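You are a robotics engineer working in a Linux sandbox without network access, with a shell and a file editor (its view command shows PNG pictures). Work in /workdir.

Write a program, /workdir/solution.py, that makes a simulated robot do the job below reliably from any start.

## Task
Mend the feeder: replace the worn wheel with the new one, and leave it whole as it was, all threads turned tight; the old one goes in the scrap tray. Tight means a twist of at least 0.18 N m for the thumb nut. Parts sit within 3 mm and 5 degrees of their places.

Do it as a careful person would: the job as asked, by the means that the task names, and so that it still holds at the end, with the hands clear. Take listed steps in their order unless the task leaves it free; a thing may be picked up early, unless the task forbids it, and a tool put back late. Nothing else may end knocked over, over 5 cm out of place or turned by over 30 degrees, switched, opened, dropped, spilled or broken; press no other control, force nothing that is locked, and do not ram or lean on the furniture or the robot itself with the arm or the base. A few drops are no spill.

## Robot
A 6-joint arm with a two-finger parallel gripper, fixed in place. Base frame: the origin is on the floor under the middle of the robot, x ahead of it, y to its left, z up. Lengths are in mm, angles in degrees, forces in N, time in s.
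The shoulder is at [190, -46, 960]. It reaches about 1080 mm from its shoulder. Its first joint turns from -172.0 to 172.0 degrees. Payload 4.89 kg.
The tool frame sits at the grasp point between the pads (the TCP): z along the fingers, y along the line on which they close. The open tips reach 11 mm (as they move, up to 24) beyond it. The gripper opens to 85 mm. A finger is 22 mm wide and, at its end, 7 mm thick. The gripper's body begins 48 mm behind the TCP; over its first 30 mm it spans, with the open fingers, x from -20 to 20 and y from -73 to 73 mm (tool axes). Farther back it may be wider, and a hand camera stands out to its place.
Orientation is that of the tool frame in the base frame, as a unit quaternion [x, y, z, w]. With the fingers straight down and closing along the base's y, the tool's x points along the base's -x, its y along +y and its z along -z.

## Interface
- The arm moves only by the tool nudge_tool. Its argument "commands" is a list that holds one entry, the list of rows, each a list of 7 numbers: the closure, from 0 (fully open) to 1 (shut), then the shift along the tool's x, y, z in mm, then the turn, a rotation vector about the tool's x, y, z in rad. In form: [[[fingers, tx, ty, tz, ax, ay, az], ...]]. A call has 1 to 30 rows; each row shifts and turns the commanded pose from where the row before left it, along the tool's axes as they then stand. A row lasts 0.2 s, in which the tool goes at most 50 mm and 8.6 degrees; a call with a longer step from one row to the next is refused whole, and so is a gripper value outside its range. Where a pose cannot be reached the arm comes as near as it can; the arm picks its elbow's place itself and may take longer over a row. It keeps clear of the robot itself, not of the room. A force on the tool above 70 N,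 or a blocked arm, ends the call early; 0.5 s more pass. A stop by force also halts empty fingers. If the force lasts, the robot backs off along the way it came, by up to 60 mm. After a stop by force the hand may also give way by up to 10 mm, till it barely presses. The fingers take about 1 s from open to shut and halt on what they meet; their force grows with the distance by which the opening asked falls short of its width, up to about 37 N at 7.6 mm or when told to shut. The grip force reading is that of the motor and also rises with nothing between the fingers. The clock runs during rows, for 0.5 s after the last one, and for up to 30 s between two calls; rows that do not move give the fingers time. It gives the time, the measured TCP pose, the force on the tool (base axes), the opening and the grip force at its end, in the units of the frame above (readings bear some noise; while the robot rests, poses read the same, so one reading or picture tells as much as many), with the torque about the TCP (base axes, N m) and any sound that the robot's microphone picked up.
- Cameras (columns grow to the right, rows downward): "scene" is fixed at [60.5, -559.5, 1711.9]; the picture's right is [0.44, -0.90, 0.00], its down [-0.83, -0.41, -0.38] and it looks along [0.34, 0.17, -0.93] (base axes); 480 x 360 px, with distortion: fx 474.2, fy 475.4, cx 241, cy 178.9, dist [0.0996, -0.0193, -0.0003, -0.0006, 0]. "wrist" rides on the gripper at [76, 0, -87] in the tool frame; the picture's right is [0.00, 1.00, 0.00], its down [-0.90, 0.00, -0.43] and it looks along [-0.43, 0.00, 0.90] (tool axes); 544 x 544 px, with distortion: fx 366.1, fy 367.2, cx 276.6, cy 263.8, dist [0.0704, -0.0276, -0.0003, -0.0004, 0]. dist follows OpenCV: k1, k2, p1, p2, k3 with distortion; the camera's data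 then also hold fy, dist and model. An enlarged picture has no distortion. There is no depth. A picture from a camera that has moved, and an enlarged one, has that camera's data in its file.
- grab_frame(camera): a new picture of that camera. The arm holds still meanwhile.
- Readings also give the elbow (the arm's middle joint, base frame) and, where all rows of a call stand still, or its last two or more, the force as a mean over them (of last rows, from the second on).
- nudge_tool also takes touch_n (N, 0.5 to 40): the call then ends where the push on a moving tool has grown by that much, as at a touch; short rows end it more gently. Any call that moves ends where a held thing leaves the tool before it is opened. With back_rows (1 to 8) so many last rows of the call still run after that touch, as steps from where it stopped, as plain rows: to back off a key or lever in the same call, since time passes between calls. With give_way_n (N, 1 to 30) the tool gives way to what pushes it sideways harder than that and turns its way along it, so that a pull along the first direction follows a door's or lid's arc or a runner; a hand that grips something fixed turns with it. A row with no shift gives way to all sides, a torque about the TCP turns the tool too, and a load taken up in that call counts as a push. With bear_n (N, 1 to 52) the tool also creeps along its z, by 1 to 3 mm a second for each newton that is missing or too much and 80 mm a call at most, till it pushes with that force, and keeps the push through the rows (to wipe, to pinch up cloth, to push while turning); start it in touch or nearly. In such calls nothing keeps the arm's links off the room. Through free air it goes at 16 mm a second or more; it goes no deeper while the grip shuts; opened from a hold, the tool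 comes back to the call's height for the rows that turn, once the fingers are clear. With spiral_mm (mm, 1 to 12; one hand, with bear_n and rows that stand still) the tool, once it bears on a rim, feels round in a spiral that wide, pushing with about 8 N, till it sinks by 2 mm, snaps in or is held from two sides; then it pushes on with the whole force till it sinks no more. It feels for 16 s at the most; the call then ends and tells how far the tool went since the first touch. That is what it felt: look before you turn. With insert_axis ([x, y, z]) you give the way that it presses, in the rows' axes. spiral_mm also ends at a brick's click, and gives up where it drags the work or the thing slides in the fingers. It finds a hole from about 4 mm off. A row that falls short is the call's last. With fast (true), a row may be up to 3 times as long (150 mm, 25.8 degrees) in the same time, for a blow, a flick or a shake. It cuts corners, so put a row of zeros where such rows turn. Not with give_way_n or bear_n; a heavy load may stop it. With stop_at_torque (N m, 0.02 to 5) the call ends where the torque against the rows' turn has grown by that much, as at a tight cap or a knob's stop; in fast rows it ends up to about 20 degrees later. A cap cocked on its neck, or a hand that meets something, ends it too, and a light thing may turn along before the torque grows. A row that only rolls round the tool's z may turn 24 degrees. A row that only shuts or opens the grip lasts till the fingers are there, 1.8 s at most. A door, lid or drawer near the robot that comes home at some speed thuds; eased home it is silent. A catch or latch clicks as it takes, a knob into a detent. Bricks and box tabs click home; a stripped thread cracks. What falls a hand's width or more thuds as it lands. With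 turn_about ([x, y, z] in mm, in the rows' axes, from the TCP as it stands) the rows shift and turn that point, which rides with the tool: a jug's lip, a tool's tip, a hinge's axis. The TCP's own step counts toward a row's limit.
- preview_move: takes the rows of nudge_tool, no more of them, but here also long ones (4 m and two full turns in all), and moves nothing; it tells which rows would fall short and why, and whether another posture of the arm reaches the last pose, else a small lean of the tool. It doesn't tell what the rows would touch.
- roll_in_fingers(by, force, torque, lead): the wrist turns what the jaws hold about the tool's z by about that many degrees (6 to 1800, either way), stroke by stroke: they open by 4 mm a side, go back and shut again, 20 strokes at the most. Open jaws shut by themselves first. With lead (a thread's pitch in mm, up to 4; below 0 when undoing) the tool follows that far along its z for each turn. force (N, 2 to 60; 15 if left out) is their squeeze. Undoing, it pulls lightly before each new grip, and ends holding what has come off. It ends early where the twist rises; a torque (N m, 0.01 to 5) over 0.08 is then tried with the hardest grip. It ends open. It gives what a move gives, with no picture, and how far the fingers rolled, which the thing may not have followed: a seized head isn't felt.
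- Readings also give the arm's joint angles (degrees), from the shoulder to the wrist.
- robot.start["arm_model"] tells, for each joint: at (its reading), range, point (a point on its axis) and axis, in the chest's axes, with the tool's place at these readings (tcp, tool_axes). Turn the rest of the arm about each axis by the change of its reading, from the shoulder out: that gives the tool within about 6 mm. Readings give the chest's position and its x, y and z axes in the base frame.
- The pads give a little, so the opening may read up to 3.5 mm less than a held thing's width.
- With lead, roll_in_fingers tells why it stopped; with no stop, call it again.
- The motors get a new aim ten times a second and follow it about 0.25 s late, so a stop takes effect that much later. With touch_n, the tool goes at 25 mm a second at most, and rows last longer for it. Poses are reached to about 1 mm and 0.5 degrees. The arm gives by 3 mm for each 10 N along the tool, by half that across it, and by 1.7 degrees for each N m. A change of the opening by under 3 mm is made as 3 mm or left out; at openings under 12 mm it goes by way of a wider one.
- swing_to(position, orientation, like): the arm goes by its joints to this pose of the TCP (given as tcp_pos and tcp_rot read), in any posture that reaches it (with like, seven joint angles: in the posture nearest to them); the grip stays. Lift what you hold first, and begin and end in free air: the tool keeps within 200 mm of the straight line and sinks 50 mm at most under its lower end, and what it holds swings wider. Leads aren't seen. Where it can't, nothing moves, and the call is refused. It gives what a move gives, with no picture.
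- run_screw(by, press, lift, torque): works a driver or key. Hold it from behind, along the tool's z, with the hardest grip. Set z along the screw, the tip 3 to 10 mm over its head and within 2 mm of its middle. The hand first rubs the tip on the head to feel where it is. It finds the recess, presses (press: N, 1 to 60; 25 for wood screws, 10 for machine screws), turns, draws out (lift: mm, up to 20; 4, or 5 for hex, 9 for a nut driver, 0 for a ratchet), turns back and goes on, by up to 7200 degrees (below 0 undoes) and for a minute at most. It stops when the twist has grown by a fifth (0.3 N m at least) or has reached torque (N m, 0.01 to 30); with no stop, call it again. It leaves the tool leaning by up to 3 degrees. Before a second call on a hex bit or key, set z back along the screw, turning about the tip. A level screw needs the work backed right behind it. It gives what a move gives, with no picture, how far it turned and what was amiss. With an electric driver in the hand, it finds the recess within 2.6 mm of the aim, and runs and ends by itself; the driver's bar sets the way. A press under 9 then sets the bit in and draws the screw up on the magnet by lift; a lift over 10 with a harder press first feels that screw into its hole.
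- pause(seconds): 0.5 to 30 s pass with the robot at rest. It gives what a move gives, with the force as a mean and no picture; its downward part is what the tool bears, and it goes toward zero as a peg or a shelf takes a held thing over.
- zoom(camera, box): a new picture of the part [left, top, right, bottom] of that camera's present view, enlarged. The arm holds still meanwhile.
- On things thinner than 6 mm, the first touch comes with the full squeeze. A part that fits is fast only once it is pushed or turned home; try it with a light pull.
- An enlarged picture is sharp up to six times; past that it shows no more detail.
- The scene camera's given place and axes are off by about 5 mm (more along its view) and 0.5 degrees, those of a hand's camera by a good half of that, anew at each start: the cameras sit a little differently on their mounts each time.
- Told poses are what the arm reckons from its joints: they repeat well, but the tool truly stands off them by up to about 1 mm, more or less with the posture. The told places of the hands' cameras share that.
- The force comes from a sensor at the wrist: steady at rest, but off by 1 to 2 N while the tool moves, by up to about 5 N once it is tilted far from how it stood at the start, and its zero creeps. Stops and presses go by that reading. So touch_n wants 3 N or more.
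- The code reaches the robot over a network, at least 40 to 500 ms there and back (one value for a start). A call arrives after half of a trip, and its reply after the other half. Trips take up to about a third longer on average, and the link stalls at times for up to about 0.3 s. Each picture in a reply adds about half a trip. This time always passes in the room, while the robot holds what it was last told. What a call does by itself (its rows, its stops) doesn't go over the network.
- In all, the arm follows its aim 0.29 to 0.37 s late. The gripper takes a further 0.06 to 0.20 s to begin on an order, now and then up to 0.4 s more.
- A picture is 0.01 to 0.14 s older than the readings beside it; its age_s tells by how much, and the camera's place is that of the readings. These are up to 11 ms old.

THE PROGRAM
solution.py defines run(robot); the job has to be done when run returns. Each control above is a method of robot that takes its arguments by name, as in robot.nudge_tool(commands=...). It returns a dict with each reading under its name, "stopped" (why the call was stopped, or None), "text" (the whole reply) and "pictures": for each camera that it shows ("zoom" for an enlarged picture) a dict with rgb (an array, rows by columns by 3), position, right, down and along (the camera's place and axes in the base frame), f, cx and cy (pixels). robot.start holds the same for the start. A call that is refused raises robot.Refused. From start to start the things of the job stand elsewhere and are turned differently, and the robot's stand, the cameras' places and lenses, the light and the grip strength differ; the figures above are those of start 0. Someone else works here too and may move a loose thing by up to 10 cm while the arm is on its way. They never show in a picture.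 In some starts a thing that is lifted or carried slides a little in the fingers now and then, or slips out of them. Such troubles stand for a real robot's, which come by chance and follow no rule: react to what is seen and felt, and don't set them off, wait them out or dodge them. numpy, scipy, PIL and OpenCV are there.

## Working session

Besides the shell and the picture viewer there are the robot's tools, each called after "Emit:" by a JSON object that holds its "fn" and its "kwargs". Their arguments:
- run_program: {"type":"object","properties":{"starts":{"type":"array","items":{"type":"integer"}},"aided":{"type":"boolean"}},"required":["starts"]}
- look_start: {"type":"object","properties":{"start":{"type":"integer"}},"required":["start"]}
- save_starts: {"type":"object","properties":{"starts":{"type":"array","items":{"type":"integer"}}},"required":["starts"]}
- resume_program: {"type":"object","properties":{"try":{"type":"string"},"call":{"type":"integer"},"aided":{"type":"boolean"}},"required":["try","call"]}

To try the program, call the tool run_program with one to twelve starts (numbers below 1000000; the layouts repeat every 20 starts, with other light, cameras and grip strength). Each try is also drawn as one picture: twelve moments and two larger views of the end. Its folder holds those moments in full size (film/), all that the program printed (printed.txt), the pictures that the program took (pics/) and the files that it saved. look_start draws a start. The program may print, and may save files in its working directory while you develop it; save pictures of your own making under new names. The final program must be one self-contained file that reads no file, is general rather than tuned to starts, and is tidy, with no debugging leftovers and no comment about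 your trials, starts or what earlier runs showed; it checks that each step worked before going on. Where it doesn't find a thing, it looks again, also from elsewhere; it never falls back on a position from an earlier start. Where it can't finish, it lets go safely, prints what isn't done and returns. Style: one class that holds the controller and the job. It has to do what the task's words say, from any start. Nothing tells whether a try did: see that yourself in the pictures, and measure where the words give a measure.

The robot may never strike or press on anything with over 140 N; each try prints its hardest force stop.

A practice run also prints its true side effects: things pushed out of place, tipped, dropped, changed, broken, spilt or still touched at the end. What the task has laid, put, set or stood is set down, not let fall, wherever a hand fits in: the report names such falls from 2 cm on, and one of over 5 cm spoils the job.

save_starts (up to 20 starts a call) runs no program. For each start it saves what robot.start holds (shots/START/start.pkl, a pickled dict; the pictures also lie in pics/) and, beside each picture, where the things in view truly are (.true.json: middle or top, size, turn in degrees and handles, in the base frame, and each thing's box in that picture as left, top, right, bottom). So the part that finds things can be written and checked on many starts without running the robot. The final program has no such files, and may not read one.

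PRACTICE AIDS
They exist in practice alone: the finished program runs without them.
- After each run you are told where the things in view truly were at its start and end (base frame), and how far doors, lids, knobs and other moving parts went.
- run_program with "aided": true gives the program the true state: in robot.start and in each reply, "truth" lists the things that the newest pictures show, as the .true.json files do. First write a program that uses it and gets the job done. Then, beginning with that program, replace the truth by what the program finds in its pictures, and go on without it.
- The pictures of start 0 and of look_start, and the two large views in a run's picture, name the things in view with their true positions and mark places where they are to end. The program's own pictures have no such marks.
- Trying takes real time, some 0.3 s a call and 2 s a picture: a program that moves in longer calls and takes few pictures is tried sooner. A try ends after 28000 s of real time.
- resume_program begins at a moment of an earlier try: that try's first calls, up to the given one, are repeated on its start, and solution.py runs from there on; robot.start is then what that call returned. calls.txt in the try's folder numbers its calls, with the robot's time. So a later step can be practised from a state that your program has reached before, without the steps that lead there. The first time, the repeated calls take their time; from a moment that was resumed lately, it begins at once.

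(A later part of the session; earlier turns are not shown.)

```bash
cd /workdir && cat src/40_bench.py
```

```text
    # ------------------------------------------------------------------ the bench

    @staticmethod
    def seat_box(part):
        middle = part.side * STUD_OFFSET
        return ((middle - part.length / 2.0, middle + part.length / 2.0), (-part.width / 2.0, part.width / 2.0),
                part.seat + part.height)

    def feeder_boxes(self):
        return FEEDER_BOXES + [self.seat_box(part) for part in self.fitted]

    def over_box(self, points, thing, box, margin=0.0):
        """Whether points lie over one of the boxes of the feeder or the tray."""
        local = ((points - thing.centre) @ self.spin(thing.yaw))[..., :2]
        lows, highs = np.transpose(box[:2])
        return np.all((local >= lows - margin) & (local <= highs + margin), -1)

    def covered_by(self, view, thing, boxes):
        """The pixels of a view that boxes of the feeder or the tray cover, with a margin."""
        foot, wider = np.r_[thing.centre[:2], self.bench], np.array([-3.0, 3.0])
        solids = [self.box(along + wider, across + wider, (0.0, height + 3.0)) for along, across, height in boxes]
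        return self.silhouette(view, [foot + solid @ self.spin(thing.yaw).T for solid in solids])

    def start_map(self):
        """Learns the bench's colour around the feeder and begins the map."""
        view = self.overlook(self.feeder.centre)
        plan = self.plan_view(view, self.stud(0), MAP_REACH, MAP_CELL)
        distance = np.linalg.norm(plan.points - self.stud(0), axis=2)
        red, blue = self.tints(cv2.blur(plan.rgb, (3, 3))[plan.seen & (distance > 90.0) & (distance < 160.0)])
        bluer = blue - red > np.percentile(blue - red, 30)
        self.bench_tints = np.median(red[bluer]), np.median(blue[bluer])
        self.map = Record(points=plan.points, ground=np.full(distance.shape, UNKNOWN), heights={}, inland=None)
        self.chart(view)

    def bench_mask(self, view):
        """The pixels that show bare bench, which is bluer than all else but the cover."""
        red, blue = self.tints(cv2.GaussianBlur(view.rgb, (0, 0), 1.2))
        return ((blue - red > self.bench_tints[1] - self.bench_tints[0] - 0.14) & (blue > self.bench_tints[1] - 0.35)
                & ~ndimage.binary_dilation(self.colour_mask(view.rgb, "blue"), iterations=2))

    def chart(self, view, leave_out=()):
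        """Enters a view into the map. Solids that are left out count as bare bench."""
        bare = self.bench_mask(view) | (self.silhouette(view, leave_out) > 0)
        red = ndimage.binary_dilation(self.colour_mask(view.rgb, "red"), iterations=2)
        self.tray = self.tray_in(view) or self.tray
        if self.tray:
            bare |= red & (self.covered_by(view, self.tray, [TRAY_FLOOR, *TRAY_WALLS]) > 0)
        low = red | self.colour_mask(view.rgb, "blue")
        hidden = self.covered_by(view, self.feeder, self.feeder_boxes()) | (1 - view.clear)
        pixels = self.project(view, self.map.points)
        seen = self.in_picture(view, pixels) & (self.sample(hidden, pixels) == 0)
        seen &= np.linalg.norm(self.map.points - view.place, axis=2) < 1.6 * (view.place[2] - self.bench)
        bare, low = (self.sample(mask.astype(np.float32), pixels) > 0.5 for mask in (bare, low))
        self.map.ground[seen] = np.where(bare, FREE, np.where(low, LOW, UNKNOWN))[seen]
        self.map.heights = {}

    def box_heights(self, thing, boxes):
        return np.max([box[2] * self.over_box(self.map.points, thing, box) for box in boxes], 0)

    def heights(self, margin=0):
        """How high things may stand within margin of each cell of the map. Behind the feeder, a large
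        unknown thing is taken to rise from its edge as steeply as the leaflet does, and far from the feeder
        to be tall throughout; before the feeder, such an area is the floor beyond the bench."""
        if not self.map.heights:
            feeder = self.box_heights(self.feeder, self.feeder_boxes())
            tray = self.box_heights(self.tray, [TRAY_FLOOR, *TRAY_WALLS]) if self.tray else 0.0
            labels, _ = ndimage.label(self.map.ground != UNKNOWN)
            specks = (np.bincount(labels.ravel()) < 1500)[labels]
            unknown = ndimage.grey_opening(((self.map.ground == UNKNOWN) | specks) & (feeder == 0), 2)
            depth = ndimage.distance_transform_edt(unknown) * MAP_CELL
            away = self.map.points - self.stud(0)
            foreign = (depth > 24.0) & (np.linalg.norm(away, axis=2) > OWN_GROUND)
            foreign = ndimage.distance_transform_edt(~foreign) * MAP_CELL < 50.0
            others = np.where(foreign, TALLEST, 2.2 * depth + np.where(depth > 18.0, 10.0, -30.0))
            others = np.minimum(others, 4.0 * away @ self.heading(self.feeder.facing) + 100.0)
            others = np.clip(others, TRAY.height, TALLEST) * (unknown | (self.map.ground == LOW))
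            self.map.heights[0] = np.where(feeder > 0, feeder, np.maximum(others, tray))
            self.map.inland = ndimage.distance_transform_edt(depth < 60.0) * MAP_CELL
        if margin not in self.map.heights:
            self.map.heights[margin] = cv2.dilate(self.map.heights[0], self.disc(2.0 * margin / MAP_CELL))
        return self.map.heights[margin]

    def cells(self, points):
        """The rows and columns of the map's cells under points."""
        index = np.round((points - self.map.points[0, 0])[..., :2] / MAP_CELL).astype(int)
        return tuple(np.moveaxis(np.clip(index, 0, len(self.map.points) - 1), -1, 0)[::-1])

    def headroom(self, place, yaw, lean=0.0, opening=None, margin=6, floor=0.0):
        """By how much the hand and the wrist stay over what stands within margin of them, and over floor.
        With no opening given, the hand is taken as it is now, with its load."""
        if self.map is None:
            return np.inf

        def slab(length, width, z, x=0.0):
            return self.box(x + np.linspace(-length, length, int(length / 3.0) + 2),
                            np.linspace(-width, width, int(width / 3.0) + 2), [z])

        loaded = self.held and opening is None
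        opening = self.now["opening"] if opening is None else opening
        half, tip = opening / 2.0, self.tip_reach(opening)
        fingers = [(11.0, half + beyond, tip) for beyond in (-4.0, 0.0, 3.5, 7.0)]
        fingers += [(11.0, half + 12.0, tip - 24.0), (14.0, half + 21.0, tip - 35.0), (14.0, half + 31.0, tip - 44.0),
                    (20.0, half + 8.0, tip - 42.0)]
        hand = [self.box(np.linspace(-x, x, 7), (-y, y), [z]) for x, y, z in fingers]
        hand += [slab(14.0, 58.0, tip - 72.0), slab(20.0, 70.0, tip - 90.0), slab(36.0, 26.0, -66.0),
                 slab(22.0, 20.0, -76.0, x=78.0), slab(42.0, 42.0, -120.0), slab(45.0, 45.0, -180.0)]
        if loaded:
            underside = slab(self.held.length / 2.0, self.held.width / 2.0, -self.hold.rise)
            hand.append(self.hold.offset + underside @ self.attitude(0.0, self.hold.lean))
        turn, arm = self.attitude(yaw, lean), self.spin(self.bearing(place))
        wrist, link = -242.0 * turn[:, 2], np.cross(arm[:, 1], turn[:, 2])
        forearm = wrist + 100.0 * link / np.linalg.norm(link) - 65.0 * arm[:, 1]
        points = place + np.vstack([np.vstack(hand) @ turn.T, wrist + slab(55.0, 55.0, -80.0) @ arm.T,
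                                    forearm + slab(55.0, 120.0, -80.0) @ arm.T])
        return np.min(points[:, 2] - self.bench - np.maximum(self.heights(margin)[self.cells(points)], floor))

    def stances(self, point, offset, lean, yaws, opening):
        """The poses in reach that bring a point of the tool frame to a place, with how crowded the
        hand is in each."""
        found = []
        for yaw in yaws:
            yaw = self.unwound(point, yaw)
            place = point - self.attitude(yaw, lean) @ offset
            above = np.r_[place[:2], max(place[2], self.bench + CLEAR_HEIGHT)]
            if self.posture(place, yaw, lean) is not None and self.posture(above, yaw, lean) is not None:
                crowding = sum(weight * np.clip(-1.0 - self.headroom(place, yaw, lean, opening, margin), 0.0, 30.0)
                               for margin, weight in ((0, 4.0), (4, 1.0), (10, 0.3)))
                stance = Record(point=point, place=place, yaw=yaw, lean=lean, crowding=crowding)
                stance.crowding += sum(self.likeness(stance, failed) for failed in self.failed_stances)
                found.append(stance)
        return found

    @staticmethod
    def likeness(stance, other):
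        """How much a stance that has failed speaks against another."""
        turned = abs(stance.yaw - other.yaw)
        if np.linalg.norm(stance.point - other.point) > 5.0 or 20.0 < turned % 180.0 < 160.0:
            return 0.0
        return 50.0 if turned < 20.0 and np.linalg.norm(stance.place - other.place) < 3.0 else 12.0

    def free_spots(self, part):
        """Places on the bench with room for a part: near the feeder, and away from the bench's edges."""
        room = ndimage.distance_transform_edt(self.heights() == 0) * MAP_CELL - part.length / 2.0
        away = self.map.points - self.stud(0)
        stretch = np.linalg.norm(self.map.points[..., :2], axis=2) - np.linalg.norm(self.stud(0)[:2])
        score = (np.minimum(room, 36.0) + 0.15 * np.minimum(self.map.inland, 220.0) - 0.25 * np.linalg.norm(away, axis=2)
                 - 0.1 * np.maximum(stretch, 0.0) - 0.15 * np.maximum(-away @ self.heading(self.feeder.facing), 0.0))
        score, room, points = score[::5, ::5], room[::5, ::5], self.map.points[::5, ::5]
        return points[room > 15.0][np.argsort(-score[room > 15.0])]

    # ------------------------------------------------------------------ finding loose things

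    def viewpoints(self, last=None):
        """Points to look at, and from what height: where a thing was last, then all round the feeder."""
        if last:
            yield last.centre, CLOSE_HEIGHT
            yield last.centre, SURVEY_HEIGHT
        for behind, aside in ((-110.0, 0.0), (-40.0, 170.0), (70.0, 0.0), (-40.0, -170.0),
                              (90.0, -130.0), (90.0, 130.0), (0.0, 330.0), (-180.0, 200.0), (-180.0, -200.0)):
            yield self.stud(0) + self.spin(self.feeder.facing) @ [behind, aside, 0.0], SURVEY_HEIGHT

    def tray_in(self, view):
        """The tray, if a view shows all of it. Its near walls add to its patch, so it is placed by the far ones."""
        for patch in self.patches(view, self.colour_mask(view.rgb, "red"), self.bench + TRAY.height):
            excess = np.array([patch.length - TRAY.length, patch.width - TRAY.width, 0.0])
            if -5.0 < excess.min() and excess.max() < 16.0 and self.in_picture(view, patch.pixels).all():
                axes = self.spin(patch.yaw)
                patch.centre += axes @ (np.sign((patch.centre - view.place) @ axes) * excess / 2.0)
                return patch
        return None

    def find_tray(self):
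        if not any(self.tray_in(self.overlook(*viewpoint)) for viewpoint in self.viewpoints(self.tray)):
            raise RuntimeError("the scrap tray was not found")

    def in_tray(self, place):
        return self.tray is not None and self.over_box(place, self.tray, TRAY_FLOOR, -6.0)

    def ledges(self):
        """The level faces of the feeder that a part may come to rest on, the highest first."""
        return ([self.seat_box(COVER)] if COVER in self.fitted else []) + [DECK, BASE_PLATE]

    def resting_place(self, view, point, height):
        """Where a thing seen in the direction of a point is, if it is at a height over what bears it."""
        pixel = self.project(view, point)
        for ledge in self.ledges():
            place = self.meet(view, pixel, (self.bench + ledge[2] + height) * UP)
            if self.over_box(place, self.feeder, ledge):
                return place
        place = self.meet(view, pixel, (self.bench + TRAY_FLOOR[2] + height) * UP)
        return place if self.in_tray(place) else self.meet(view, pixel, (self.bench + height) * UP)

    def has_colour(self, view, points, colour):
        """Whether most of these points have a colour in a view, or are too bright to tell."""
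        rgb = np.median(self.sample(view.rgb, self.project(view, points[None]))[0], 0)
        red, blue = np.array(self.tints(rgb)) - self.bench_tints
        if blue - red > 0.4:
            return colour == "blue"
        if rgb.max() > 240.0:
            return colour != "blue"
        if blue > -0.5 and red < 0.55:
            return colour == "grey"
        return colour == ("brass" if red + 0.1 * blue < 0.28 else "brown")

    def faces_in(self, view, part, near, radius, least_share, least_score=0.35):
        """Fits of a part's top face in the directions within radius of a point, the best first. The face
        is taken to lie level unless a tilt fits clearly better. The nuts mirror what is near them, so
        their colour counts only where the fit is in doubt."""
        outline, starts, fits = self.outline(part), [], []
        if part is not COVER:
            starts = self.likely_places(view, [(outline, 0.0)], near, radius, least_score)[:8]
        for plate in self.blue_plates(view, near[2]) if part is COVER else []:
            if np.linalg.norm(plate.centre - near) < radius + 30.0:
                level = [(outline, plate.yaw + turn) for turn in range(-4, 5)]
                starts += self.likely_places(view, level, plate.centre, 10.0)[:1]
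                blocks = [self.fit_silhouette(view, plate, tilt)
                          for tilt in ((0.0, 0.0), (0.0, 35.0), (0.0, -35.0), (45.0, 0.0), (-45.0, 0.0))]
                starts += [(block.centre, outline, block.yaw, block.tilt) for block in blocks]
        for start in starts:
            level, free = self.fit_face(view, *start[:3], depth_slack=0.3), self.fit_face(view, *start, tilt_slack=2.0)
            fit = free if free.share > level.share + 0.12 else level
            face = fit.centre + 0.75 * outline.points[outline.group > 0] @ fit.turn[:, :2].T
            faces_up = fit.turn[2, 2] > (0.25 if part is COVER else 0.85) and abs(fit.turn[2, 1]) < 0.75
            if fit.least_share > least_share and faces_up:
                if (part in NUTS and fit.least_share > 0.7) or self.has_colour(view, face, part.colour):
                    fits.append(fit)
        return sorted(fits, key=lambda fit: -fit.share)

    def face_place(self, view, part, fit):
        """Where a fitted top face is, or None if it cannot be there. What a ring rests on tells its height
        better than its size in the picture does."""
        if part is COVER:
            return fit.centre if 2.0 < fit.centre[2] - self.bench < 135.0 else None
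        place = self.resting_place(view, fit.centre, part.height + part.face / 2.0 * np.linalg.norm(fit.turn[:2, 2]))
        above = fit.centre[2] - place[2]
        if abs(above) < 0.05 * np.linalg.norm(place - view.place):
            return place
        return fit.centre if 0.0 < above < 25.0 else None

    def upright_in(self, view, part, near, radius, least_share=0.5):
        """Finds of a part that stands within radius of a point, the best first. A find's centre is the middle
        of an upright part's top, else of its widest stretch; rise is that centre's height over the ground."""
        for fit in self.faces_in(view, part, near, radius, least_share, 0.6):
            centre = self.face_place(view, part, fit)
            if centre is not None:
                yield Record(pose=UPRIGHT, centre=centre, rise=part.height, yaw=fit.yaw, normal=fit.turn[:, 2])

    def inverted_in(self, view, nut, near, radius):
        rise = (nut.height - nut.collar) / 2.0
        for top, _, _ in self.likely_places(view, [(self.inverted_outline(view, nut, near), 0.0)], near, radius, 0.66):
            fit = self.fit_face(view, top, self.inverted_outline(view, nut, top), 0.0, depth_slack=0.3)
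            top = self.face_place(view, nut, fit)
            if fit.share > 0.6 and top is not None:
                yield Record(pose=INVERTED, centre=top + (rise - nut.height) * UP, rise=rise, yaw=0.0, normal=UP)

    def lying_in(self, view, part, near, radius, pitches=(0.0,)):
        is_nut, pose, rise = part in NUTS, ASKEW if any(pitches) else LYING, part.face / 2.0
        near = self.resting_place(view, near, rise)
        outlines = [(self.lying_outline(view, part, near, yaw, pitch, knurled=is_nut), yaw)
                    for pitch in pitches for yaw in np.arange(0.0, 360.0, 6.0 if pose == LYING else 9.0)
                    if is_nut or yaw < 180.0]
        least_score = (0.45 if is_nut else 0.66) + 0.05 * (pose == ASKEW)
        for centre, outline, yaw in self.likely_places(view, outlines, near, radius, least_score)[:4]:
            fit = self.fit_face(view, centre, self.lying_outline(view, part, centre, yaw, outline.pitch), yaw,
                                depth_slack=0.01)
            body = fit.centre + 0.5 * fit.outline.points @ fit.turn[:, :2].T
            if fit.share > 0.6 and (is_nut or self.has_colour(view, body, part.colour)):
                yield Record(pose=pose, centre=fit.centre, rise=rise, yaw=fit.yaw, normal=UP)

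    def on_edge_in(self, view, near, radius):
        """Finds of the cover on one of its long edges. Their centre is the middle of the other."""
        for plate in self.blue_plates(view, near[2]):
            if np.linalg.norm(plate.centre - near) < radius + 30.0 and self.in_picture(view, plate.pixels).all():
                block = min((self.fit_silhouette(view, plate, (roll, 0.0)) for roll in range(-90, 91, 30)),
                            key=lambda block: block.miss)
                along, across, out = Rotation.from_euler("xyz", [*block.tilt, block.yaw], degrees=True).as_matrix().T
                if block.miss < 0.8 and abs(across[2]) > 0.7:
                    top = block.centre + np.sign(across[2]) * COVER.width / 2.0 * across - COVER.height / 2.0 * out
                    normal = (UP - along[2] * along) / np.sqrt(1.0 - along[2] ** 2)
                    yield Record(pose=ON_EDGE, centre=top, rise=COVER.width, yaw=block.yaw, normal=normal)

    def is_another(self, part, place):
        """Whether a place is taken by another part that looks much like this one."""
        alike = [other for other in (*NUTS, WORN_WHEEL, NEW_WHEEL)
                 if other is not part and abs(other.width - part.width) < 3.0]
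        taken = [self.stud(other.side) if other in self.fitted else self.last_seen[other.name].centre
                 for other in alike if other in self.fitted or other.name in self.last_seen]
        return any(np.linalg.norm((other - place)[:2]) < 8.0 for other in taken)

    def poses_in(self, view, part, near, radius, least_share=0.5):
        """Finds of a part in any of the poses in which it rests on level ground."""
        return chain(self.inverted_in(view, part, near, radius) if part in NUTS else [],
                     self.upright_in(view, part, near, radius, least_share),
                     self.on_edge_in(view, near, radius) if part is COVER else self.lying_in(view, part, near, radius))

    def inspect(self, part, near, radius):
        """Looks closely for a part near a point."""
        view = self.look_closely(near, radius + 0.7 * part.length)
        askew = self.lying_in(view, part, near, radius, (-60.0, -35.0, 35.0, 60.0)) if part is not COVER else []
        return next((found for found in chain(self.poses_in(view, part, near, radius), askew)
                     if not self.is_another(part, found.centre)), None)

    def specks(self, view):
        """The middles of the small things that a view shows on the bench and in the tray."""
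        known = self.bench_mask(view) | self.colour_mask(view.rgb, "red") | self.colour_mask(view.rgb, "blue")
        things = (~known).astype(np.uint8)
        scale = view.focal[0] / (view.place[2] - self.bench)

        def wider_than(width):
            return cv2.morphologyEx(things, cv2.MORPH_OPEN, self.disc(width * scale))

        things &= 1 - cv2.dilate(wider_than(44.0), np.ones((3, 3)))
        things &= 1 - self.covered_by(view, self.feeder, self.feeder_boxes())
        return [patch.centre for patch in self.patches(view, wider_than(6.0) > 0, self.bench + 10.0)
                if 11.0 < patch.length < 60.0]

    def sightings(self, view, part):
        """Places in a view where a part's top may be: those that look like it, then other small things."""
        last = self.last_seen[part.name].centre if part.name in self.last_seen else self.stud(0)
        below = np.r_[view.tcp[:2], self.bench + part.height]
        fits = self.faces_in(view, part, below, view.place[2] - self.bench, 0.4)
        likely = [place for place in (self.face_place(view, part, fit) for fit in fits) if place is not None]
        taken = [seen.centre for name, seen in self.last_seen.items() if name != part.name]
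        if part is COVER:
            likely, specks = likely[:1], [plate.centre for plate in self.blue_plates(view, below[2])]
        else:
            specks = self.specks(view)
        others = [self.resting_place(view, speck, part.height) for speck in specks
                  if all(np.linalg.norm((speck - place)[:2]) > 14.0 for place in taken + likely)]
        return [place for places in (likely, others)
                for place in sorted(places, key=lambda place: np.linalg.norm((place - last)[:2]))
                if not self.is_another(part, place) and np.linalg.norm(place - self.stud(0)) < SEARCH_REACH
                and (self.heights()[self.cells(place)] < 60.0 or self.over_box(place, self.feeder, DECK, 20.0))]

    def sightings_on_feeder(self, part):
        """Places on the feeder where a part may have come to rest."""
        self.overlook(self.stud(0) + 60.0 * self.heading(self.feeder.facing), CLOSE_HEIGHT + 30.0)
        places = []
        for ledge in self.ledges():
            near = self.stud(0, ledge[2] + part.height)
            view = self.look_closely(near, 85.0)
            places += [found.centre for found in self.poses_in(view, part, near, 75.0, 0.4)][:3]
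        return [place for place in places if not self.is_another(part, place)]

    def all_sightings(self, part):
        for count, (point, height) in enumerate(self.viewpoints(self.last_seen.get(part.name))):
            yield from self.sightings(self.overlook(point, height), part)[:4]
            if count == 1:
                yield from self.sightings_on_feeder(part)[:4]

    def solid_around(self, part, found):
        """A convex solid that holds a found part, with a margin."""
        outline, on_edge = self.outline(part), found.pose not in (UPRIGHT, INVERTED)
        rim = (outline.points + (6.0 if on_edge else 3.0) * outline.normals) @ self.spin(found.yaw)[:, :2].T
        foot = found.centre - found.rise * UP + rim - (rim @ found.normal)[:, None] * found.normal
        return np.vstack([foot, foot + (part.width if on_edge else part.height) * UP])

    def find(self, part):
        """Finds a loose part, and leaves the hand over it. A place that showed nothing is looked at again
        from other sides, in case the feeder hid it."""
        in_vain = []
        for place in self.all_sightings(part):
            looks = sum(np.linalg.norm((place - other)[:2]) < 10.0 for other in in_vain)
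            if looks > 2:
                continue
            height = max(CLOSE_HEIGHT, place[2] - self.bench + 100.0 + 0.5 * part.length)
            view = self.overlook(place, height, (0.0, -110.0, 110.0)[looks])
            found = self.inspect(part, place, 18.0)
            if found:
                if part is COVER and part.name in self.last_seen:
                    found.yaw += 180.0 * round((self.last_seen[part.name].yaw - found.yaw) / 180.0)
                self.last_seen[part.name], found.view = found, view
                return found
            in_vain.append(place)
        raise RuntimeError(f"the {part.name} was not found")

    def on_its_seat(self, part, rise=0.0):
        """Looks, from two sides if need be, whether a part sits in the feeder that far over its seat."""
        top = self.stud(part.side, part.seat + part.height + rise)
        for turn in (0.0, -40.0):
            self.travel(np.r_[top[:2], max(top[2] + 70.0, self.bench + CLEAR_HEIGHT)], self.feeder.facing + turn)
            view = self.look_closely(top, 6.0 + 0.7 * part.length)
            if any(np.linalg.norm(fit.centre - top) < 2.0 and fit.turn[2, 2] > np.cos(np.radians(4.0))
                   for fit in self.faces_in(view, part, top, 6.0, 0.15 if part is COVER else 0.3)):
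                return True
        return False
```

```bash
cd /workdir && cat src/50_handling.py
```

```text
    # ------------------------------------------------------------------ taking and putting

    def reach_down(self, place, short=3.0):
        """Brings the open fingers down around a part. They may stop so much short, on what lies beside it."""
        self.centre_on(place, within=0.8)
        if not self.move(place, step=4.0, touch_n=5.0):
            if self.hand_place()[2] > place[2] + short:
                raise InterruptedError("the fingers met something on their way down")
            self.move(self.hand_place() + 1.5 * UP)
            return
        for _ in range(2):
            if np.linalg.norm(place - self.hand_place()) > 1.1 and not self.now["stopped"]:
                self.move(place, step=2.0, touch_n=5.0)

    def squeeze(self, part, width, firmly=True):
        self.open_to(0.0 if firmly else width - 3.5)
        if not -5.0 < self.now["opening"] - width < 2.0 or self.now["finger_force"] < 5.0:
            raise InterruptedError(f"the fingers did not close on the {part.name}")

    def note_hold(self, part, centre, **details):
        """Notes how a part sits in the fingers. offset: where its centre is in the tool frame; lean, pose, rise:
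        at what lean of the hand it is to be set down, how it will then rest and how high that centre will be;
        flip: by how much its yaw differs from the hand's; settled: whether all that is known for sure."""
        offset = self.hand_turn().T @ (centre - self.hand_place()) * [1.0, 0.0, 1.0]
        usual = dict(lean=self.hand_angles()[1], pose=UPRIGHT, rise=part.height, flip=0.0, settled=True)
        self.held, self.hold = part, Record(offset=offset, width=self.now["opening"], **{**usual, **details})

    def check_hold(self):
        """Looks how the held part sits in the fingers now. Gives how far it has slid, or None where
        it is not made out."""
        part, hold, outline = self.held, self.hold, self.outline(self.held)
        view = self.look_closely(self.hand_place() + self.hand_turn() @ (hold.offset + 3.0 * UP), 8.0 + 0.6 * part.length)
        top, best = view.tcp + view.tool @ hold.offset, None
        starts = self.likely_places(view, [(outline, self.hand_angles()[0])], top, 10.0)[:2]
        for start, tilt in [(top, 0.0)] + [(start[0], tilt) for tilt in (0.0, -12.0, 12.0) for start in starts]:
            def pose(changes):
                return start + view.tool @ changes[:3], view.tool @ self.attitude(0.0, hold.lean + tilt + changes[3]).T

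            fit = self.fit_outline(view, outline, pose, [3.0, 0.7, 3.0, 8.0])
            if fit.share > (best.share + 0.05 if best else 0.55):
                best, lean = fit, hold.lean + tilt + fit.changes[3]
            if best and best.share > 0.8:
                break
        if best is None:
            return None
        slid = np.linalg.norm(best.centre - top) + 0.3 * abs(lean - hold.lean)
        hold.offset, hold.lean, hold.settled = view.tool.T @ (best.centre - view.tcp), lean, True
        return slid

    @staticmethod
    def top_over(found):
        """How far a found part's top, not counting a collar, lies over its centre."""
        return 0.0 if found.pose in (UPRIGHT, ON_EDGE) else found.rise

    def grips(self, part, found, turns, width, lean, aside, along=0.0):
        """The stances for taking a loose part across a width, with the hand turned against it by one of turns.
        The fingers take it so far along its length from its middle, and that far aside of their own middle.
        Their tips stay clear of the ground; spare tells how far short they may stop and still hold the part."""
        corner = (11.0 - aside * np.sign(lean)) * np.sin(np.radians(abs(lean)))
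        depth = min(4.0 if self.top_over(found) else TIP_REACH - part.grip,
                    (found.rise - 1.6 - corner) / np.cos(np.radians(lean)))
        across_curve = found.pose in (LYING, ASKEW) and width == part.width
        spare = depth + (0.2 * found.rise if across_curve else self.top_over(found) - 4.0)
        offset, axis = np.array([aside, 0.0, self.tip_reach(width) - depth]), self.heading(found.yaw)
        centre = found.centre + (width != part.width) * part.collar / 2.0 * axis
        point = centre + along * (axis - axis @ found.normal / found.normal[2] * UP)
        stances = self.stances(point, offset, lean, found.yaw + np.array(turns), width + 11.0)
        for stance in stances:
            ahead, sideways, _ = np.degrees(np.arcsin(np.clip(found.normal @ self.spin(stance.yaw), -1.0, 1.0)))
            stance.width, stance.centre, stance.spare, stance.level_lean = width, centre, spare, lean + ahead
            liked = found.yaw if found.pose in (LYING, ASKEW) or part is COVER else self.feeder.facing
            stance.cost = (stance.crowding + 0.2 * abs(stance.level_lean) + 0.2 * abs(sideways)
                           + 0.01 * abs(stance.yaw - self.unwound(centre, liked))
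                           + 6.0 * bool(lean or along or abs(aside) > 3.0) + 0.1 * abs(aside + along)
                           + 3.0 * max(-spare, 0.0))
        return stances

    def best_stance(self, part, found):
        """The pose from which to take a loose part: upright and at its middle, where reach and room allow.
        The new wheel is taken a little off its middle, which will keep the fingers off the filament."""
        is_round = found.pose in (UPRIGHT, INVERTED) and part is not COVER
        ways = [(np.arange(0.0, 360.0, 15.0) if is_round else (0.0, 180.0),
                 part.height if found.pose == ON_EDGE else part.width)]
        ways += [((90.0, 270.0), part.height)] * (found.pose == LYING)
        poses = [(lean, aside) for aside in (-1.5 if part is NEW_WHEEL else 0.0, -6.0, 6.0)
                 for lean in (0.0, 10.0, 18.0, 26.0, 35.0, 42.0, -15.0, -35.0)]
        poses += [(0.0, 0.0, along) for along in (-20.0, 20.0, -36.0, 36.0, -48.0, 48.0) if part is COVER]
        choices = []
        for pose in poses:
            choices += [stance for way in ways for stance in self.grips(part, found, *way, *pose)]
            if any(stance.cost < 6.0 for stance in choices):
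                break
        if not choices:
            raise RuntimeError(f"the {part.name} is out of reach")
        return min(choices, key=lambda stance: stance.cost)

    def turning_stance(self, part, found):
        """A pose from which leaning the hand right over turns a part a quarter turn toward upright, or None."""
        stances = []
        if found.pose == INVERTED:
            stances = self.grips(part, found, np.arange(0.0, 360.0, 15.0), part.width, TURNING_LEAN, 5.5)
        elif found.pose == LYING:
            turns, aside = ((0.0,), -2.0) if part in NUTS else ((0.0, 180.0), 0.0)
            stances = self.grips(part, found, turns, part.width, TURNING_LEAN, aside)
        return min((stance for stance in stances if stance.crowding < 5.0), key=lambda stance: stance.cost, default=None)

    def draw_out(self, part, found):
        """Draws a part that is hemmed in toward the open, with the shut finger tips on its top."""
        top = found.centre + (self.top_over(found) + part.collar * (found.pose == INVERTED)) * UP
        burden, rim = ndimage.gaussian_filter(np.minimum(self.heights(), 80.0), 6.0), self.solid_around(part, found)
        yaws = found.yaw + np.arange(0.0, 360.0, 180.0 if found.pose == LYING else 20.0)
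        way = min(((0.4 * part.width + 18.0) * self.heading(yaw) for yaw in yaws),
                  key=lambda way: sum(burden[self.cells(rim + share * way)].sum() for share in (0.3, 0.6, 1.0)))
        stances = [stance for lean, aside in ((0.0, 0.0), (0.0, -8.0), (15.0, -8.0))
                   for stance in self.stances(top, [aside, 0.0, TIP_REACH], lean, np.arange(0.0, 360.0, 30.0), 0.0)]
        if stances:
            stance = min(stances, key=lambda stance: stance.crowding + 0.1 * stance.lean)
            self.failed_stances.append(stance)
            self.open_to(0.0)
            self.travel(stance.place + 25.0 * UP, stance.yaw, stance.lean)
            if not self.move(stance.place - 4.0 * UP, step=3.0, touch_n=3.0):
                self.move(self.hand_place() + way, step=1.5, bear_n=4.0)
            self.move_to_height(self.hand_place()[2] + 15.0, step=5.0)

    def grasp(self, part, found, stance):
        """Takes hold of a loose part that has just been found, and lifts it a little. A part that the
        fingers do not get around is drawn out instead."""
        hemmed_in = (stance.crowding > 30.0, False, found.pose != LYING)[self.missed_grips % 3]
        self.missed_grips += 1
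        if hemmed_in and found.centre[2] < self.bench + DECK[2]:
            self.draw_out(part, found)
            raise InterruptedError(f"the {part.name} had to be drawn into the open")
        self.failed_stances.append(stance)
        self.open_to(stance.width + 11.0)
        self.travel(stance.place + 30.0 * UP, stance.yaw, stance.lean)
        near = None
        if found.pose == UPRIGHT:
            view = self.look_closely(found.centre, 8.0 + 0.7 * part.length)
            near = next(self.upright_in(view, part, found.centre, 8.0, 0.4), None)
        shift = near.centre - found.centre if near else np.zeros(3)
        if np.linalg.norm(shift) > 14.0:
            raise InterruptedError(f"the {part.name} is not where it was seen")
        if near and part is COVER:
            self.move(self.hand_place(), stance.yaw + (near.yaw - stance.yaw + 90.0) % 180.0 - 90.0)
        self.reach_down(stance.place + shift, max(3.0, stance.spare))
        self.squeeze(part, stance.width)
        self.failed_stances.pop()
        self.missed_grips = 0
        self.note_hold(part, stance.centre + shift, pose=LYING if found.pose == ASKEW else found.pose, rise=found.rise,
                       lean=stance.level_lean, flip=90.0 * (round((found.yaw - stance.yaw) / 90.0) % 4),
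                       settled=near is not None and near.normal[2] > 0.995)
        self.move_to_height(self.hand_place()[2] + 22.0, step=8.0)

    def stand_up(self, part):
        """Finds a loose part and sees to it that it stands upright. A part that has no room to be turned
        is first moved to a spot that has."""
        for _ in range(6):
            found = self.find(part)
            self.chart(found.view, [self.solid_around(part, found)])
            if found.pose == UPRIGHT:
                return found
            stance = self.turning_stance(part, found)
            self.grasp(part, found, stance or self.best_stance(part, found))
            if stance:
                self.hold.lean, self.hold.flip = TURNED_LEAN, 0.0
                self.hold.pose, self.hold.rise = ((LYING, part.face / 2.0) if found.pose == INVERTED
                                                  else (UPRIGHT, (part.height + part.collar) / 2.0))
            self.park()
        raise InterruptedError(f"the {part.name} is still {found.pose}")

    def pick_up(self, part):
        found = self.stand_up(part)
        self.grasp(part, found, self.best_stance(part, found))
        self.check_hold()

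    def yaw_at_seat(self, part):
        """The hand's yaw for a part in the feeder: the cover is taken across its width, and the fingers
        fit beside the wheel only along the feeder."""
        return self.unwound(self.stud(0), self.feeder.facing - (90.0 if part is COVER else 0.0))

    def set_fitted(self, part, fitted):
        self.fitted = [other for other in self.fitted if other is not part] + [part] * fitted
        self.map.heights = {}

    def take_off(self, part):
        """Takes a part off its stud or off the shaft."""
        top = self.stud(part.side, part.seat + part.height)
        if part in NUTS:
            self.unscrew(part)
        else:
            self.open_to(part.width + part.play)
            self.travel(top + (part.grip + 32.0) * UP, self.yaw_at_seat(part))
            self.reach_down(top + part.grip * UP)
            self.squeeze(part, part.width)
            self.note_hold(part, top)
        self.set_fitted(part, False)
        if not self.move_to_height(self.bench + STUD_TOP + part.height + part.grip + 8.0, step=4.0, touch_n=40.0):
            self.move_to_height(top[2] + part.grip, step=2.0, touch_n=20.0)
            self.open_to(part.width + part.play)
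            self.set_fitted(part, True)
            raise InterruptedError(f"the {part.name} sticks")
        self.check_hold()
        self.chart(self.look())

    def fetch(self, part):
        """Gets a part into the hand, from wherever it is."""
        if self.held and not (self.held is part and self.hold.settled):
            self.park()
        if not self.held:
            (self.take_off if part in self.fitted else self.pick_up)(part)

    def stance_over(self, spot):
        """The best pose for setting the held part down on a spot, or None. A ring that will not be upright
        needs room to be turned from there."""
        part, hold = self.held, self.hold
        tips = self.box((-11.0, 11.0), [0.0], [self.tip_reach(hold.width)]) - hold.offset
        centre = spot + max(hold.rise, *-tips @ self.attitude(0.0, hold.lean)[2]) * UP
        if part is COVER:
            yaws = self.yaw_at_seat(part) + np.array([-30.0, 0.0, 30.0, 60.0, 90.0])
        else:
            yaws = self.bearing(spot) + np.arange(-150.0, 151.0, 45.0 if hold.settled else 20.0)
        stances = self.stances(centre, hold.offset, hold.lean, yaws, hold.width + 11.0)
        for stance in stances:
            if hold.pose in (LYING, INVERTED):
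                found = Record(pose=hold.pose, centre=centre, rise=hold.rise, yaw=stance.yaw + hold.flip, normal=UP)
                stance.crowding += 0.0 if stance.crowding > 5.0 or self.turning_stance(part, found) else 20.0
        return min(stances, key=lambda stance: stance.crowding + 0.01 * abs(stance.yaw - self.hand_angles()[0]),
                   default=None)

    def set_down(self, stance):
        """Lowers the held part until it stands, and lets go; the cover is tipped off its edge. A spot where
        a part does not come to stand is struck off the map."""
        part = self.held
        if self.hand_place()[2] > stance.place[2] + 30.0:
            self.move_to_height(stance.place[2] + 24.0, step=12.0)
        touched = not self.move_to_height(stance.place[2] - 12.0, step=1.8, touch_n=4.0)
        if not touched or self.hand_place()[2] > stance.place[2] + (7.0 if self.hold.settled else 14.0):
            self.failed_stances.append(stance)
            distance = np.linalg.norm((self.map.points - stance.point)[..., :2], axis=2)
            self.map.ground[distance < 0.4 * part.length] = LOW
            self.map.heights = {}
            self.move_to_height(stance.place[2] + 30.0, step=8.0)
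            raise InterruptedError(f"the {part.name} did not come to stand where it should")
        self.last_seen[part.name] = Record(centre=self.hand_place() + self.hand_turn() @ self.hold.offset,
                                           yaw=stance.yaw + self.hold.flip)
        self.open_to(self.hold.width + 11.0)
        if self.hold.pose == ON_EDGE:
            self.move(self.hand_place() + 26.0 * self.aim[:, 1], step=2.0, touch_n=8.0)
        self.move_to_height(self.hand_place()[2] + 25.0, step=8.0)

    def parking_spot(self):
        """A free spot for the held part, well within the reach of an upright hand, and the pose there."""
        choices = []
        for spot in self.free_spots(self.held)[:600:3]:
            farther = spot + 20.0 * (UP + self.heading(self.bearing(spot)))
            stance = self.posture(farther, self.bearing(spot)) is not None and self.stance_over(spot)
            choices += [(spot, stance)] if stance else []
            if stance and stance.crowding < 5.0 + 0.5 * len(choices):
                break
        if not choices:
            raise RuntimeError(f"no free spot was found for the {self.held.name}")
        return min(choices, key=lambda choice: choice[1].crowding)

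    def park(self):
        """Stands the held part on a free spot of the bench."""
        part = self.held
        for _ in range(4):
            spot, stance = self.parking_spot()
            self.travel(stance.place + 24.0 * UP, stance.yaw, stance.lean)
            plan = self.plan_view(self.look(), spot, part.length / 2.0 + 4.0, 1.0)
            if not (self.colour_mask(plan.rgb, "red") & plan.seen).sum() > 150:
                self.set_down(stance)
                self.overlook(spot, CLOSE_HEIGHT)
                return
            self.overlook(spot, CLOSE_HEIGHT)
        raise InterruptedError(f"the spots chosen for the {part.name} were taken")

    def put_on(self, part):
        """Slips the held part onto its stud or the shaft as far as it goes, and lets go."""
        axis, yaw = self.stud(part.side), self.yaw_at_seat(part)
        if part is COVER and self.posture(self.feeder.centre, self.unwound(axis, yaw - self.hold.flip)) is not None:
            yaw = self.unwound(axis, yaw - self.hold.flip)
        entry = self.bench + (SHAFT_TOP if part.seat < COVER.seat else STUD_TOP)
        home = self.bench + part.seat + (THREAD_LENGTH if part in NUTS else 0.0)
        for count in range(4):
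            aside, _, deep = self.hold.offset
            square = self.hold.settled and abs(self.hold.lean) < 6.0
            if not square or abs(aside) > 4.0 or not -2.5 < deep - part.grip < 5.5:
                self.park()
                raise InterruptedError(f"the {part.name} needed a better grip")
            place = np.r_[axis[:2], entry + 6.0 + part.height] - self.attitude(yaw, self.hold.lean) @ self.hold.offset
            (self.move if count else self.travel)(place, yaw, self.hold.lean)
            if (self.check_hold() or 0.0) < 0.6:
                break
        underside = self.hold.offset - part.height * self.attitude(0.0, self.hold.lean)[2]

        def gap():
            return (self.hand_place() + self.hand_turn() @ underside)[2] - home

        self.centre_on(axis, 0.3, underside)
        for _ in range(4):
            self.move_to_height(self.hand_place()[2] - gap() - 2.5, step=1.5, touch_n=5.0)
            if gap() < 1.5:
                break
            self.send([np.zeros(6)] * 5, bear_n=8.0, spiral_mm=3.0)
        else:
            self.move_to_height(place[2], step=4.0)
            self.park()
            raise InterruptedError(f"the {part.name} did not go on")
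        self.last_seen[part.name] = Record(centre=axis, yaw=yaw + self.hold.flip)
        self.open_to(part.width + part.play)
        self.set_fitted(part, True)

    # ------------------------------------------------------------------ the thumb nuts

    def wind_up(self, nut, way):
        """Brings the open fingers around a nut, with the wrist wound back for a full stroke: way is 1
        to tighten, -1 to undo and 0 for the middle of the wrist's range."""
        rise = np.clip(self.turns_undone[nut.name] * THREAD_PITCH, 0.0, THREAD_LENGTH)
        place = self.stud(nut.side, nut.seat + nut.height + rise + nut.grip)
        yaw = self.posture(place, self.feeder.facing)[0] + way * STROKE_ROWS * ROLL_PER_ROW / 2.0
        self.open_to(nut.width + nut.play)
        if np.linalg.norm(place - self.hand_place()) > 8.0:
            self.travel(place + 20.0 * UP, self.hand_angles()[0])
        if abs(self.hand_angles()[1]) > 0.7:
            self.move(self.hand_place(), lean=0.0)
        back = self.hand_angles()[0] - yaw
        rows = int(abs(back) / ROLL_PER_ROW) + 1
        self.roll(back / rows, rows)
        self.reach_down(place)

    def unscrew(self, nut):
        """Turns a nut until a light pull lifts it off its thread, and keeps hold of it."""
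        for _ in range(12):
            self.wind_up(nut, -1)
            self.squeeze(nut, nut.width)
            self.roll(-ROLL_PER_ROW, STROKE_ROWS)
            self.turns_undone[nut.name] += STROKE_ROWS * ROLL_PER_ROW / 360.0
            if self.turns_undone[nut.name] * THREAD_PITCH > THREAD_LENGTH - 0.5:
                top = self.stud(nut.side, nut.seat + nut.height + THREAD_LENGTH)
                lifted = self.hand_place()[2] + 8.0
                if self.move_to_height(lifted, step=0.7, touch_n=7.0):
                    self.turns_undone[nut.name] = THREAD_LENGTH / THREAD_PITCH
                    self.note_hold(nut, top + 8.0 * UP)
                    return
        raise InterruptedError(f"the {nut.name} did not come off")

    def run_down(self, nut):
        """Turns a nut down its thread in a light grip until it meets the cover. If it binds early, it
        is backed off and started again."""
        for _ in range(14):
            self.wind_up(nut, 1)
            self.squeeze(nut, nut.width, firmly=False)
            self.move_to_height(self.hand_place()[2] - 1.0)
            start = self.hand_angles()[0]
            bound = not self.roll(ROLL_PER_ROW, STROKE_ROWS, stop_at_torque=0.1)
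            turned = start - self.hand_angles()[0]
            self.turns_undone[nut.name] -= turned / 360.0
            if bound and self.turns_undone[nut.name] < 1.5:
                return
            if bound:
                self.roll(-turned / STROKE_ROWS, STROKE_ROWS)
                self.turns_undone[nut.name] += turned / 360.0
        raise InterruptedError(f"the {nut.name} did not run down")

    def tighten(self, nut):
        """Draws a nut up, then turns it on by small steps until the wrist reads a twist well over
        what counts as tight. Gives that twist."""
        if self.turns_undone[nut.name] > 0.0:
            self.run_down(nut)
        self.wind_up(nut, 0)
        self.now = self.robot.roll_in_fingers(by=720.0, force=20.0, torque=DRAW_UP, lead=THREAD_PITCH)
        self.aim = self.hand_turn()
        self.turns_undone[nut.name] = 0.0
        self.wind_up(nut, 0)
        idle = []
        for _ in range(4):
            self.rest(1)
            idle.append(self.now["moment"][2])
        self.squeeze(nut, nut.width)
        for _ in range(30):
            self.roll(1.2)
            twist = self.now["moment"][2] - np.mean(idle)
            if twist > TIGHT + 0.07:
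                self.open_to(nut.width + nut.play)
                return twist
        raise InterruptedError(f"the {nut.name} did not come tight")
```

```bash
cd /workdir && cat src/60_job.py; cat dev_tail.py d_full.py; cat t36.py; cat off.py
```

```text
    # ------------------------------------------------------------------ the job

    def attempt(self, step, *parts, tries=12):
        """Runs a step, again if something came in between."""
        for _ in range(tries):
            try:
                return step(*parts)
            except (InterruptedError, self.robot.Refused) as trouble:
                print(f"Trying again: {trouble}.")
                last = trouble
                self.draw_back()
        raise RuntimeError(last)

    def draw_back(self):
        """Unless the hand carries a part, opens it and lifts it out of whatever it was at."""
        try:
            if not self.held:
                self.open_to(max(self.now["opening"] + 5.0, 28.0))
                self.move_to_height(max(self.hand_place()[2], self.bench + CLEAR_HEIGHT), step=12.0)
        except InterruptedError as trouble:
            print(f"While drawing back: {trouble}.")

    def survey(self):
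        """Measures the feeder, maps the bench and makes sure that the tray and the new wheel are there."""
        self.map = None
        self.locate_feeder()
        self.measure_feeder()
        self.open_to(FULL_OPENING)
        self.start_map()
        for viewpoint in list(self.viewpoints())[:4]:
            self.overlook(*viewpoint)
        if self.tray is None:
            self.find_tray()
        self.find(NEW_WHEEL)

    def look_for_fall_back(self, part):
        """A part that left the fingers over the feeder may have dropped onto its seat."""
        if not self.held and part not in self.fitted and part.name in self.last_seen:
            if np.linalg.norm((self.last_seen[part.name].centre - self.stud(part.side))[:2]) < 25.0:
                self.set_fitted(part, self.on_its_seat(part, THREAD_LENGTH if part in NUTS else 0.0))

    def put_aside(self, part):
        self.look_for_fall_back(part)
        if not self.held and part not in self.fitted:
            found = self.stand_up(part)
            spine = np.linspace(-0.5, 0.5, 5)[:, None] * (part.length - part.width) * self.heading(found.yaw)
            if not self.heights(part.width / 2.0 + 12.0)[self.cells(found.centre + spine)].any():
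                self.overlook(found.centre, CLOSE_HEIGHT)
                return
        self.fetch(part)
        self.park()

    def scrap(self, part):
        self.look_for_fall_back(part)
        for _ in range(4):
            if not self.held:
                self.find_tray()
                if part not in self.fitted and self.in_tray(self.find(part).centre):
                    return
            self.fetch(part)
            spot = np.r_[self.tray.centre[:2], self.bench + TRAY_FLOOR[2]]
            stance = self.stance_over(spot)
            if stance is None:
                raise RuntimeError("the scrap tray is out of reach")
            self.travel(stance.place + 32.0 * UP, stance.yaw, stance.lean)
            plan = self.plan_view(self.look(), spot, 32.0, 1.0)
            if self.colour_mask(plan.rgb, "red")[plan.seen].mean() > 0.8:
                self.set_down(stance)
            else:
                self.find_tray()
        raise InterruptedError(f"the {part.name} did not get into the tray")

    def refit(self, part):
        self.look_for_fall_back(part)
        if part not in self.fitted:
            self.fetch(part)
            self.put_on(part)
        if part in NUTS:
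            print(f"The {part.name} is drawn up with {self.tighten(part):.2f} N m.")
        self.move_to_height(self.bench + CLEAR_HEIGHT, step=10.0)
        if not self.on_its_seat(part):
            self.set_fitted(part, part in NUTS)
            raise InterruptedError(f"the {part.name} does not sit on its seat")

    def mend(self):
        steps = [("look the work over", self.survey)]
        steps += [(f"take off the {part.name}", self.put_aside, part) for part in (*NUTS, COVER, BUSH)]
        steps += [("put the worn wheel in the scrap tray", self.scrap, WORN_WHEEL)]
        steps += [(f"fit the {part.name}", self.refit, part) for part in (NEW_WHEEL, BUSH, COVER, *NUTS)]
        try:
            while steps:
                self.attempt(*steps[0][1:])
                steps.pop(0)
            print("The feeder is mended.")
        except RuntimeError as trouble:
            print(f"Giving up: {trouble}. Not done: {'; '.join(step[0] for step in steps)}.")
        self.leave()

    def leave(self):
        """Stands down what the hand still holds and lifts the hand clear."""
        try:
            if self.held:
                self.attempt(lambda: self.held and self.park(), tries=3)
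            self.draw_back()
            if self.feeder:
                self.overlook(self.stud(0) - 60.0 * self.heading(self.feeder.facing))
        except (RuntimeError, InterruptedError) as trouble:
            print(f"The hand could not be cleared: {trouble}.")


def run(robot):
    FeederRepair(robot).mend()


import pickle, time, os, traceback, copy
np.set_printoptions(suppress=True, precision=2, linewidth=200)
class Tap:
    """development only: logs calls and saves replies with pictures"""
    def __init__(s, robot):
        s.r=robot; s.start=robot.start; s.Refused=robot.Refused; s.n=0; s.log=open('log.txt','w'); pickle.dump(robot.start,open('start.pkl','wb')); s.last=robot.start
    def note(s,*a): s.log.write('   # '+' '.join(str(x) for x in a).replace('array','').replace('np.float64','').replace('(','').replace(')','')+'\n'); s.log.flush()
    def __getattr__(s, name):
        def f(**kw):
            import sys
            fr=sys._getframe(1); names=[]
            while fr and len(names)<7:
                if fr.f_code.co_name not in ('send','follow','<genexpr>','move','run','<module>','attempt','<lambda>','wrapped','mend','fetch'): names.append(fr.f_code.co_name)
                if fr.f_code.co_name=='run': break
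                fr=fr.f_back
            l=getattr(s.r,name)(**kw); s.n+=1
            if 'time_s' in l: s.last={k:v for k,v in l.items() if k not in ('pictures','truth','heard')}
            ret=l
            if 'time_s' not in l: l={**{k:s.last[k] for k in ('time_s','tcp_pos','tcp_rot','force','moment','opening','finger_force','joint angles')},**{k:v for k,v in l.items() if k in('pictures','truth','stopped','heard')}}
            tag='<'.join(names[:4])
            if l.get('pictures'):
                l2=dict(l); l2['tag']=tag; l2['state']=s.state()
                pickle.dump(l2,open(f'v{s.n:03d}.pkl','wb'))
                cv2.imwrite(f'v{s.n:03d}.jpg',list(l['pictures'].values())[0]['rgb'][...,::-1])
                s.truth=l.get('truth')
            extra={k:v for k,v in l.items() if k not in ('stopped','text','time_s','tcp_pos','tcp_rot','force','moment','opening','finger_force','joint angles','elbow','chest position','chest axes','truth','pictures','mean force') and not k.startswith(('joints allow','stopped','hardest press'))}
            if any('leant' in k for k in extra): import builtins; builtins.print('   LEANT',s.n,[k for k in extra if 'leant' in k])
            o={k:v for k,v in kw.items() if k not in('commands','camera','box')}
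            if not tag.startswith('rest<look'):
                s.log.write(f"{s.n} t{l['time_s']} {name[:4]} {tag} p{l['tcp_pos']} j7={l['joint angles'][6]} F{l['force']} Mz{l['moment'][2]} o{l['opening']}/{l['finger_force']:.0f} {o or ''} {(l['stopped'] or '')[:60]} {extra or ''}\n"); s.log.flush()
            if 'heard' in l: print('   [heard]', l['heard'], s.n, l['time_s'], tag)
            return ret
        return f

def tapped(robot):
    tap=Tap(robot); j=FeederRepair(tap)
    tap.state=lambda: dict(mount=j.mount_error.copy(), bench=j.bench, feeder=None if j.feeder is None else dict(vars(j.feeder)), tints=j.bench_tints,
        held=j.held and j.held.name, hold=j.hold and dict(vars(j.hold)), fitted=[p.name for p in j.fitted], ground=j.map and j.map.ground.astype(np.uint8),
        tray=j.tray and (j.tray.centre,j.tray.yaw), last={k:(v.centre,v.yaw) for k,v in j.last_seen.items()})
    def wrap(name, show):
        g=getattr(j,name)
        def wrapped(*a,**k):
            r=g(*a,**k); tap.note(name,show(r,*a)); return r
        setattr(j,name,wrapped)
    wrap('measure_feeder',lambda r: (j.feeder.centre,round(j.feeder.yaw,2),j.mount_error[:3],np.degrees(j.mount_error[3:])))
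    wrap('note_hold',lambda r,p,*a: (p.name,j.hold.offset,round(j.hold.lean,2)))
    wrap('check_hold',lambda r: (j.held.name,r and round(r,2),j.hold.offset,round(j.hold.lean,2)))
    wrap('inspect',lambda r,p,near,*a: (p.name,near,r and (r.centre-near,r.pose,round(r.yaw),round(np.degrees(np.arccos(min(1,r.normal[2])))))))
    wrap('on_its_seat',lambda r,p,*a: (p.name,r))
    wrap('best_stance',lambda r,p,*a: (p.name,r.place,round(r.yaw),r.lean,round(r.crowding,1)))
    wrap('grasp',lambda r,p,f,s: (p.name,f.pose,s.place,round(s.yaw),s.lean,round(s.crowding,1)))
    wrap('sightings_on_feeder',lambda r,p: (p.name,r))
    wrap('sightings',lambda r,v,p: (p.name,r))
    wrap('draw_out',lambda r,p,f: (p.name,f.pose,f.centre))
    wrap('draw_back',lambda r: '')
    return tap,j
def run(robot):
    tap,j=tapped(robot)
    try: j.mend()
    except Exception: print(traceback.format_exc()[-1500:])
from off import *
import re
def near_of(r,n):
    L=open(f'runs/{r}/log.txt').read().split('\n'); i=[i for i,l in enumerate(L) if l.startswith(f'{n} ')][0]
    return np.array([float(x) for x in re.search(r"\[([^\]]+)\]",L[i+1]).group(1).split(',')])
for n in (412,421,436):
    r='025_start8'; j=job('runs/'+r); v=view(j,f'runs/{r}/v{n}.pkl'); near=near_of(r,n); o=j.outline(S.COVER)
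    for p in j.blue_plates(v,near[2]):
        for tilt in ((0.0, 0.0), (0.0, 35.0), (0.0, -35.0), (45.0, 0.0), (-45.0, 0.0)):
            b=j.fit_silhouette(v,p,tilt); f=j.fit_face(v,b.centre,o,b.yaw,b.tilt,tilt_slack=2.)
            print(n,tilt,b.centre,b.tilt,round(b.miss,2),'|',f.centre,f.turn[:,2],round(f.share,2),round(f.least_share,2))
for n in (343,361,383):
    r='025_start13'; j=job('runs/'+r); v=view(j,f'runs/{r}/v{n}.pkl'); near=j.resting_place(v,near_of(r,n),12.2); part=S.NUT
    for kn in (True,False):
      for pitch in (60,70):
        outl=[(j.lying_outline(v,part,near,yaw,pitch,knurled=kn),yaw) for yaw in np.arange(0,360,9.)]
        plan=j.plan_view(v,near,36,.5); sc=j.match(plan,outl); k,a,b=np.unravel_index(sc.argmax(),sc.shape); c=plan.points[a,b]
        f=j.fit_face(v,c,j.lying_outline(v,part,c,outl[k][1],pitch),outl[k][1],depth_slack=.01)
        print(n,kn,pitch,round(sc.max(),2),outl[k][1],c,round(f.share,2))
import pickle, glob, sys, numpy as np, cv2, importlib, types
np.set_printoptions(suppress=True, precision=2, linewidth=200)
src=''.join(open(f).read() for f in sorted(glob.glob('/workdir/src/*.py')))
S=types.ModuleType('S'); exec(compile(src,'S','exec'),S.__dict__)
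from types import SimpleNamespace as R
def job(run):
    st=pickle.load(open(f'{run}/start.pkl','rb'))
    return S.FeederRepair(R(start=st))
def view(j,f,state=True):
    l=pickle.load(open(f,'rb')); j.now=l
    n,p=list(l['pictures'].items())[0]
    if state and l.get('state'):
        s=l['state']; j.mount_error=s['mount']; j.bench=s['bench']; j.feeder=None if s['feeder'] is None else R(**s['feeder'])
        if 'tints' in s:
            P={p.name:p for p in (*S.NUTS,S.COVER,S.BUSH,S.WORN_WHEEL,S.NEW_WHEEL)}
            j.bench_tints=s['tints']; j.held=P.get(s['held']); j.hold=s['hold'] and R(**s['hold']); j.fitted=[P[k] for k in s['fitted']]
            j.last_seen={k:R(centre=c,yaw=y) for k,(c,y) in s['last'].items()}
            t=s.get('tray') or s['last'].get('scrap tray'); j.tray=t and R(centre=t[0],yaw=t[1]); j.last_seen.pop('scrap tray',None)
            if s['ground'] is not None:
                N=len(s['ground']); st=(np.arange(N)-N//2)*2.; j.map=R(points=j.stud(0)+np.stack([*np.meshgrid(st,st),np.zeros((N,N))],-1),ground=s['ground'].astype(int),heights={},inland=None)
    v=j.as_view(p,n!='scene')
    if n=='wrist': v.clear-=j.silhouette(v,[v.tcp+so@v.tool.T for so in j.hand_solids()])
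    v.tag=l['tag']; v.truth=l.get('truth'); v.file=f
    return v
def draw(j,v,fits,k=3,box=None):
    im=cv2.resize(np.clip(v.rgb[...,::-1],0,255).astype(np.uint8),None,fx=k,fy=k,interpolation=cv2.INTER_CUBIC)
    for f in fits:
        for p in f.rim_pixels: cv2.circle(im,tuple(int(round(x)) for x in (p+.5)*k-.5),1,(0,255,0),-1)
    if box is not None:
        a,b,c,d=[max(0,int(x*k)) for x in box]; im=im[b:d,a:c]
    return im

def showmap(j,marks=()):
    h=j.heights(); im=cv2.applyColorMap(np.clip(h*255/280+40*(h>0),0,255).astype(np.uint8),cv2.COLORMAP_JET); im[h==0]=(90,90,90)
    for m in marks:
        r,c=j.cells(np.array(m,float)); cv2.circle(im,(int(c),int(r)),6,(255,255,255),1)
    return cv2.resize(im[::-1].copy(),(481,481),interpolation=cv2.INTER_NEAREST)
```

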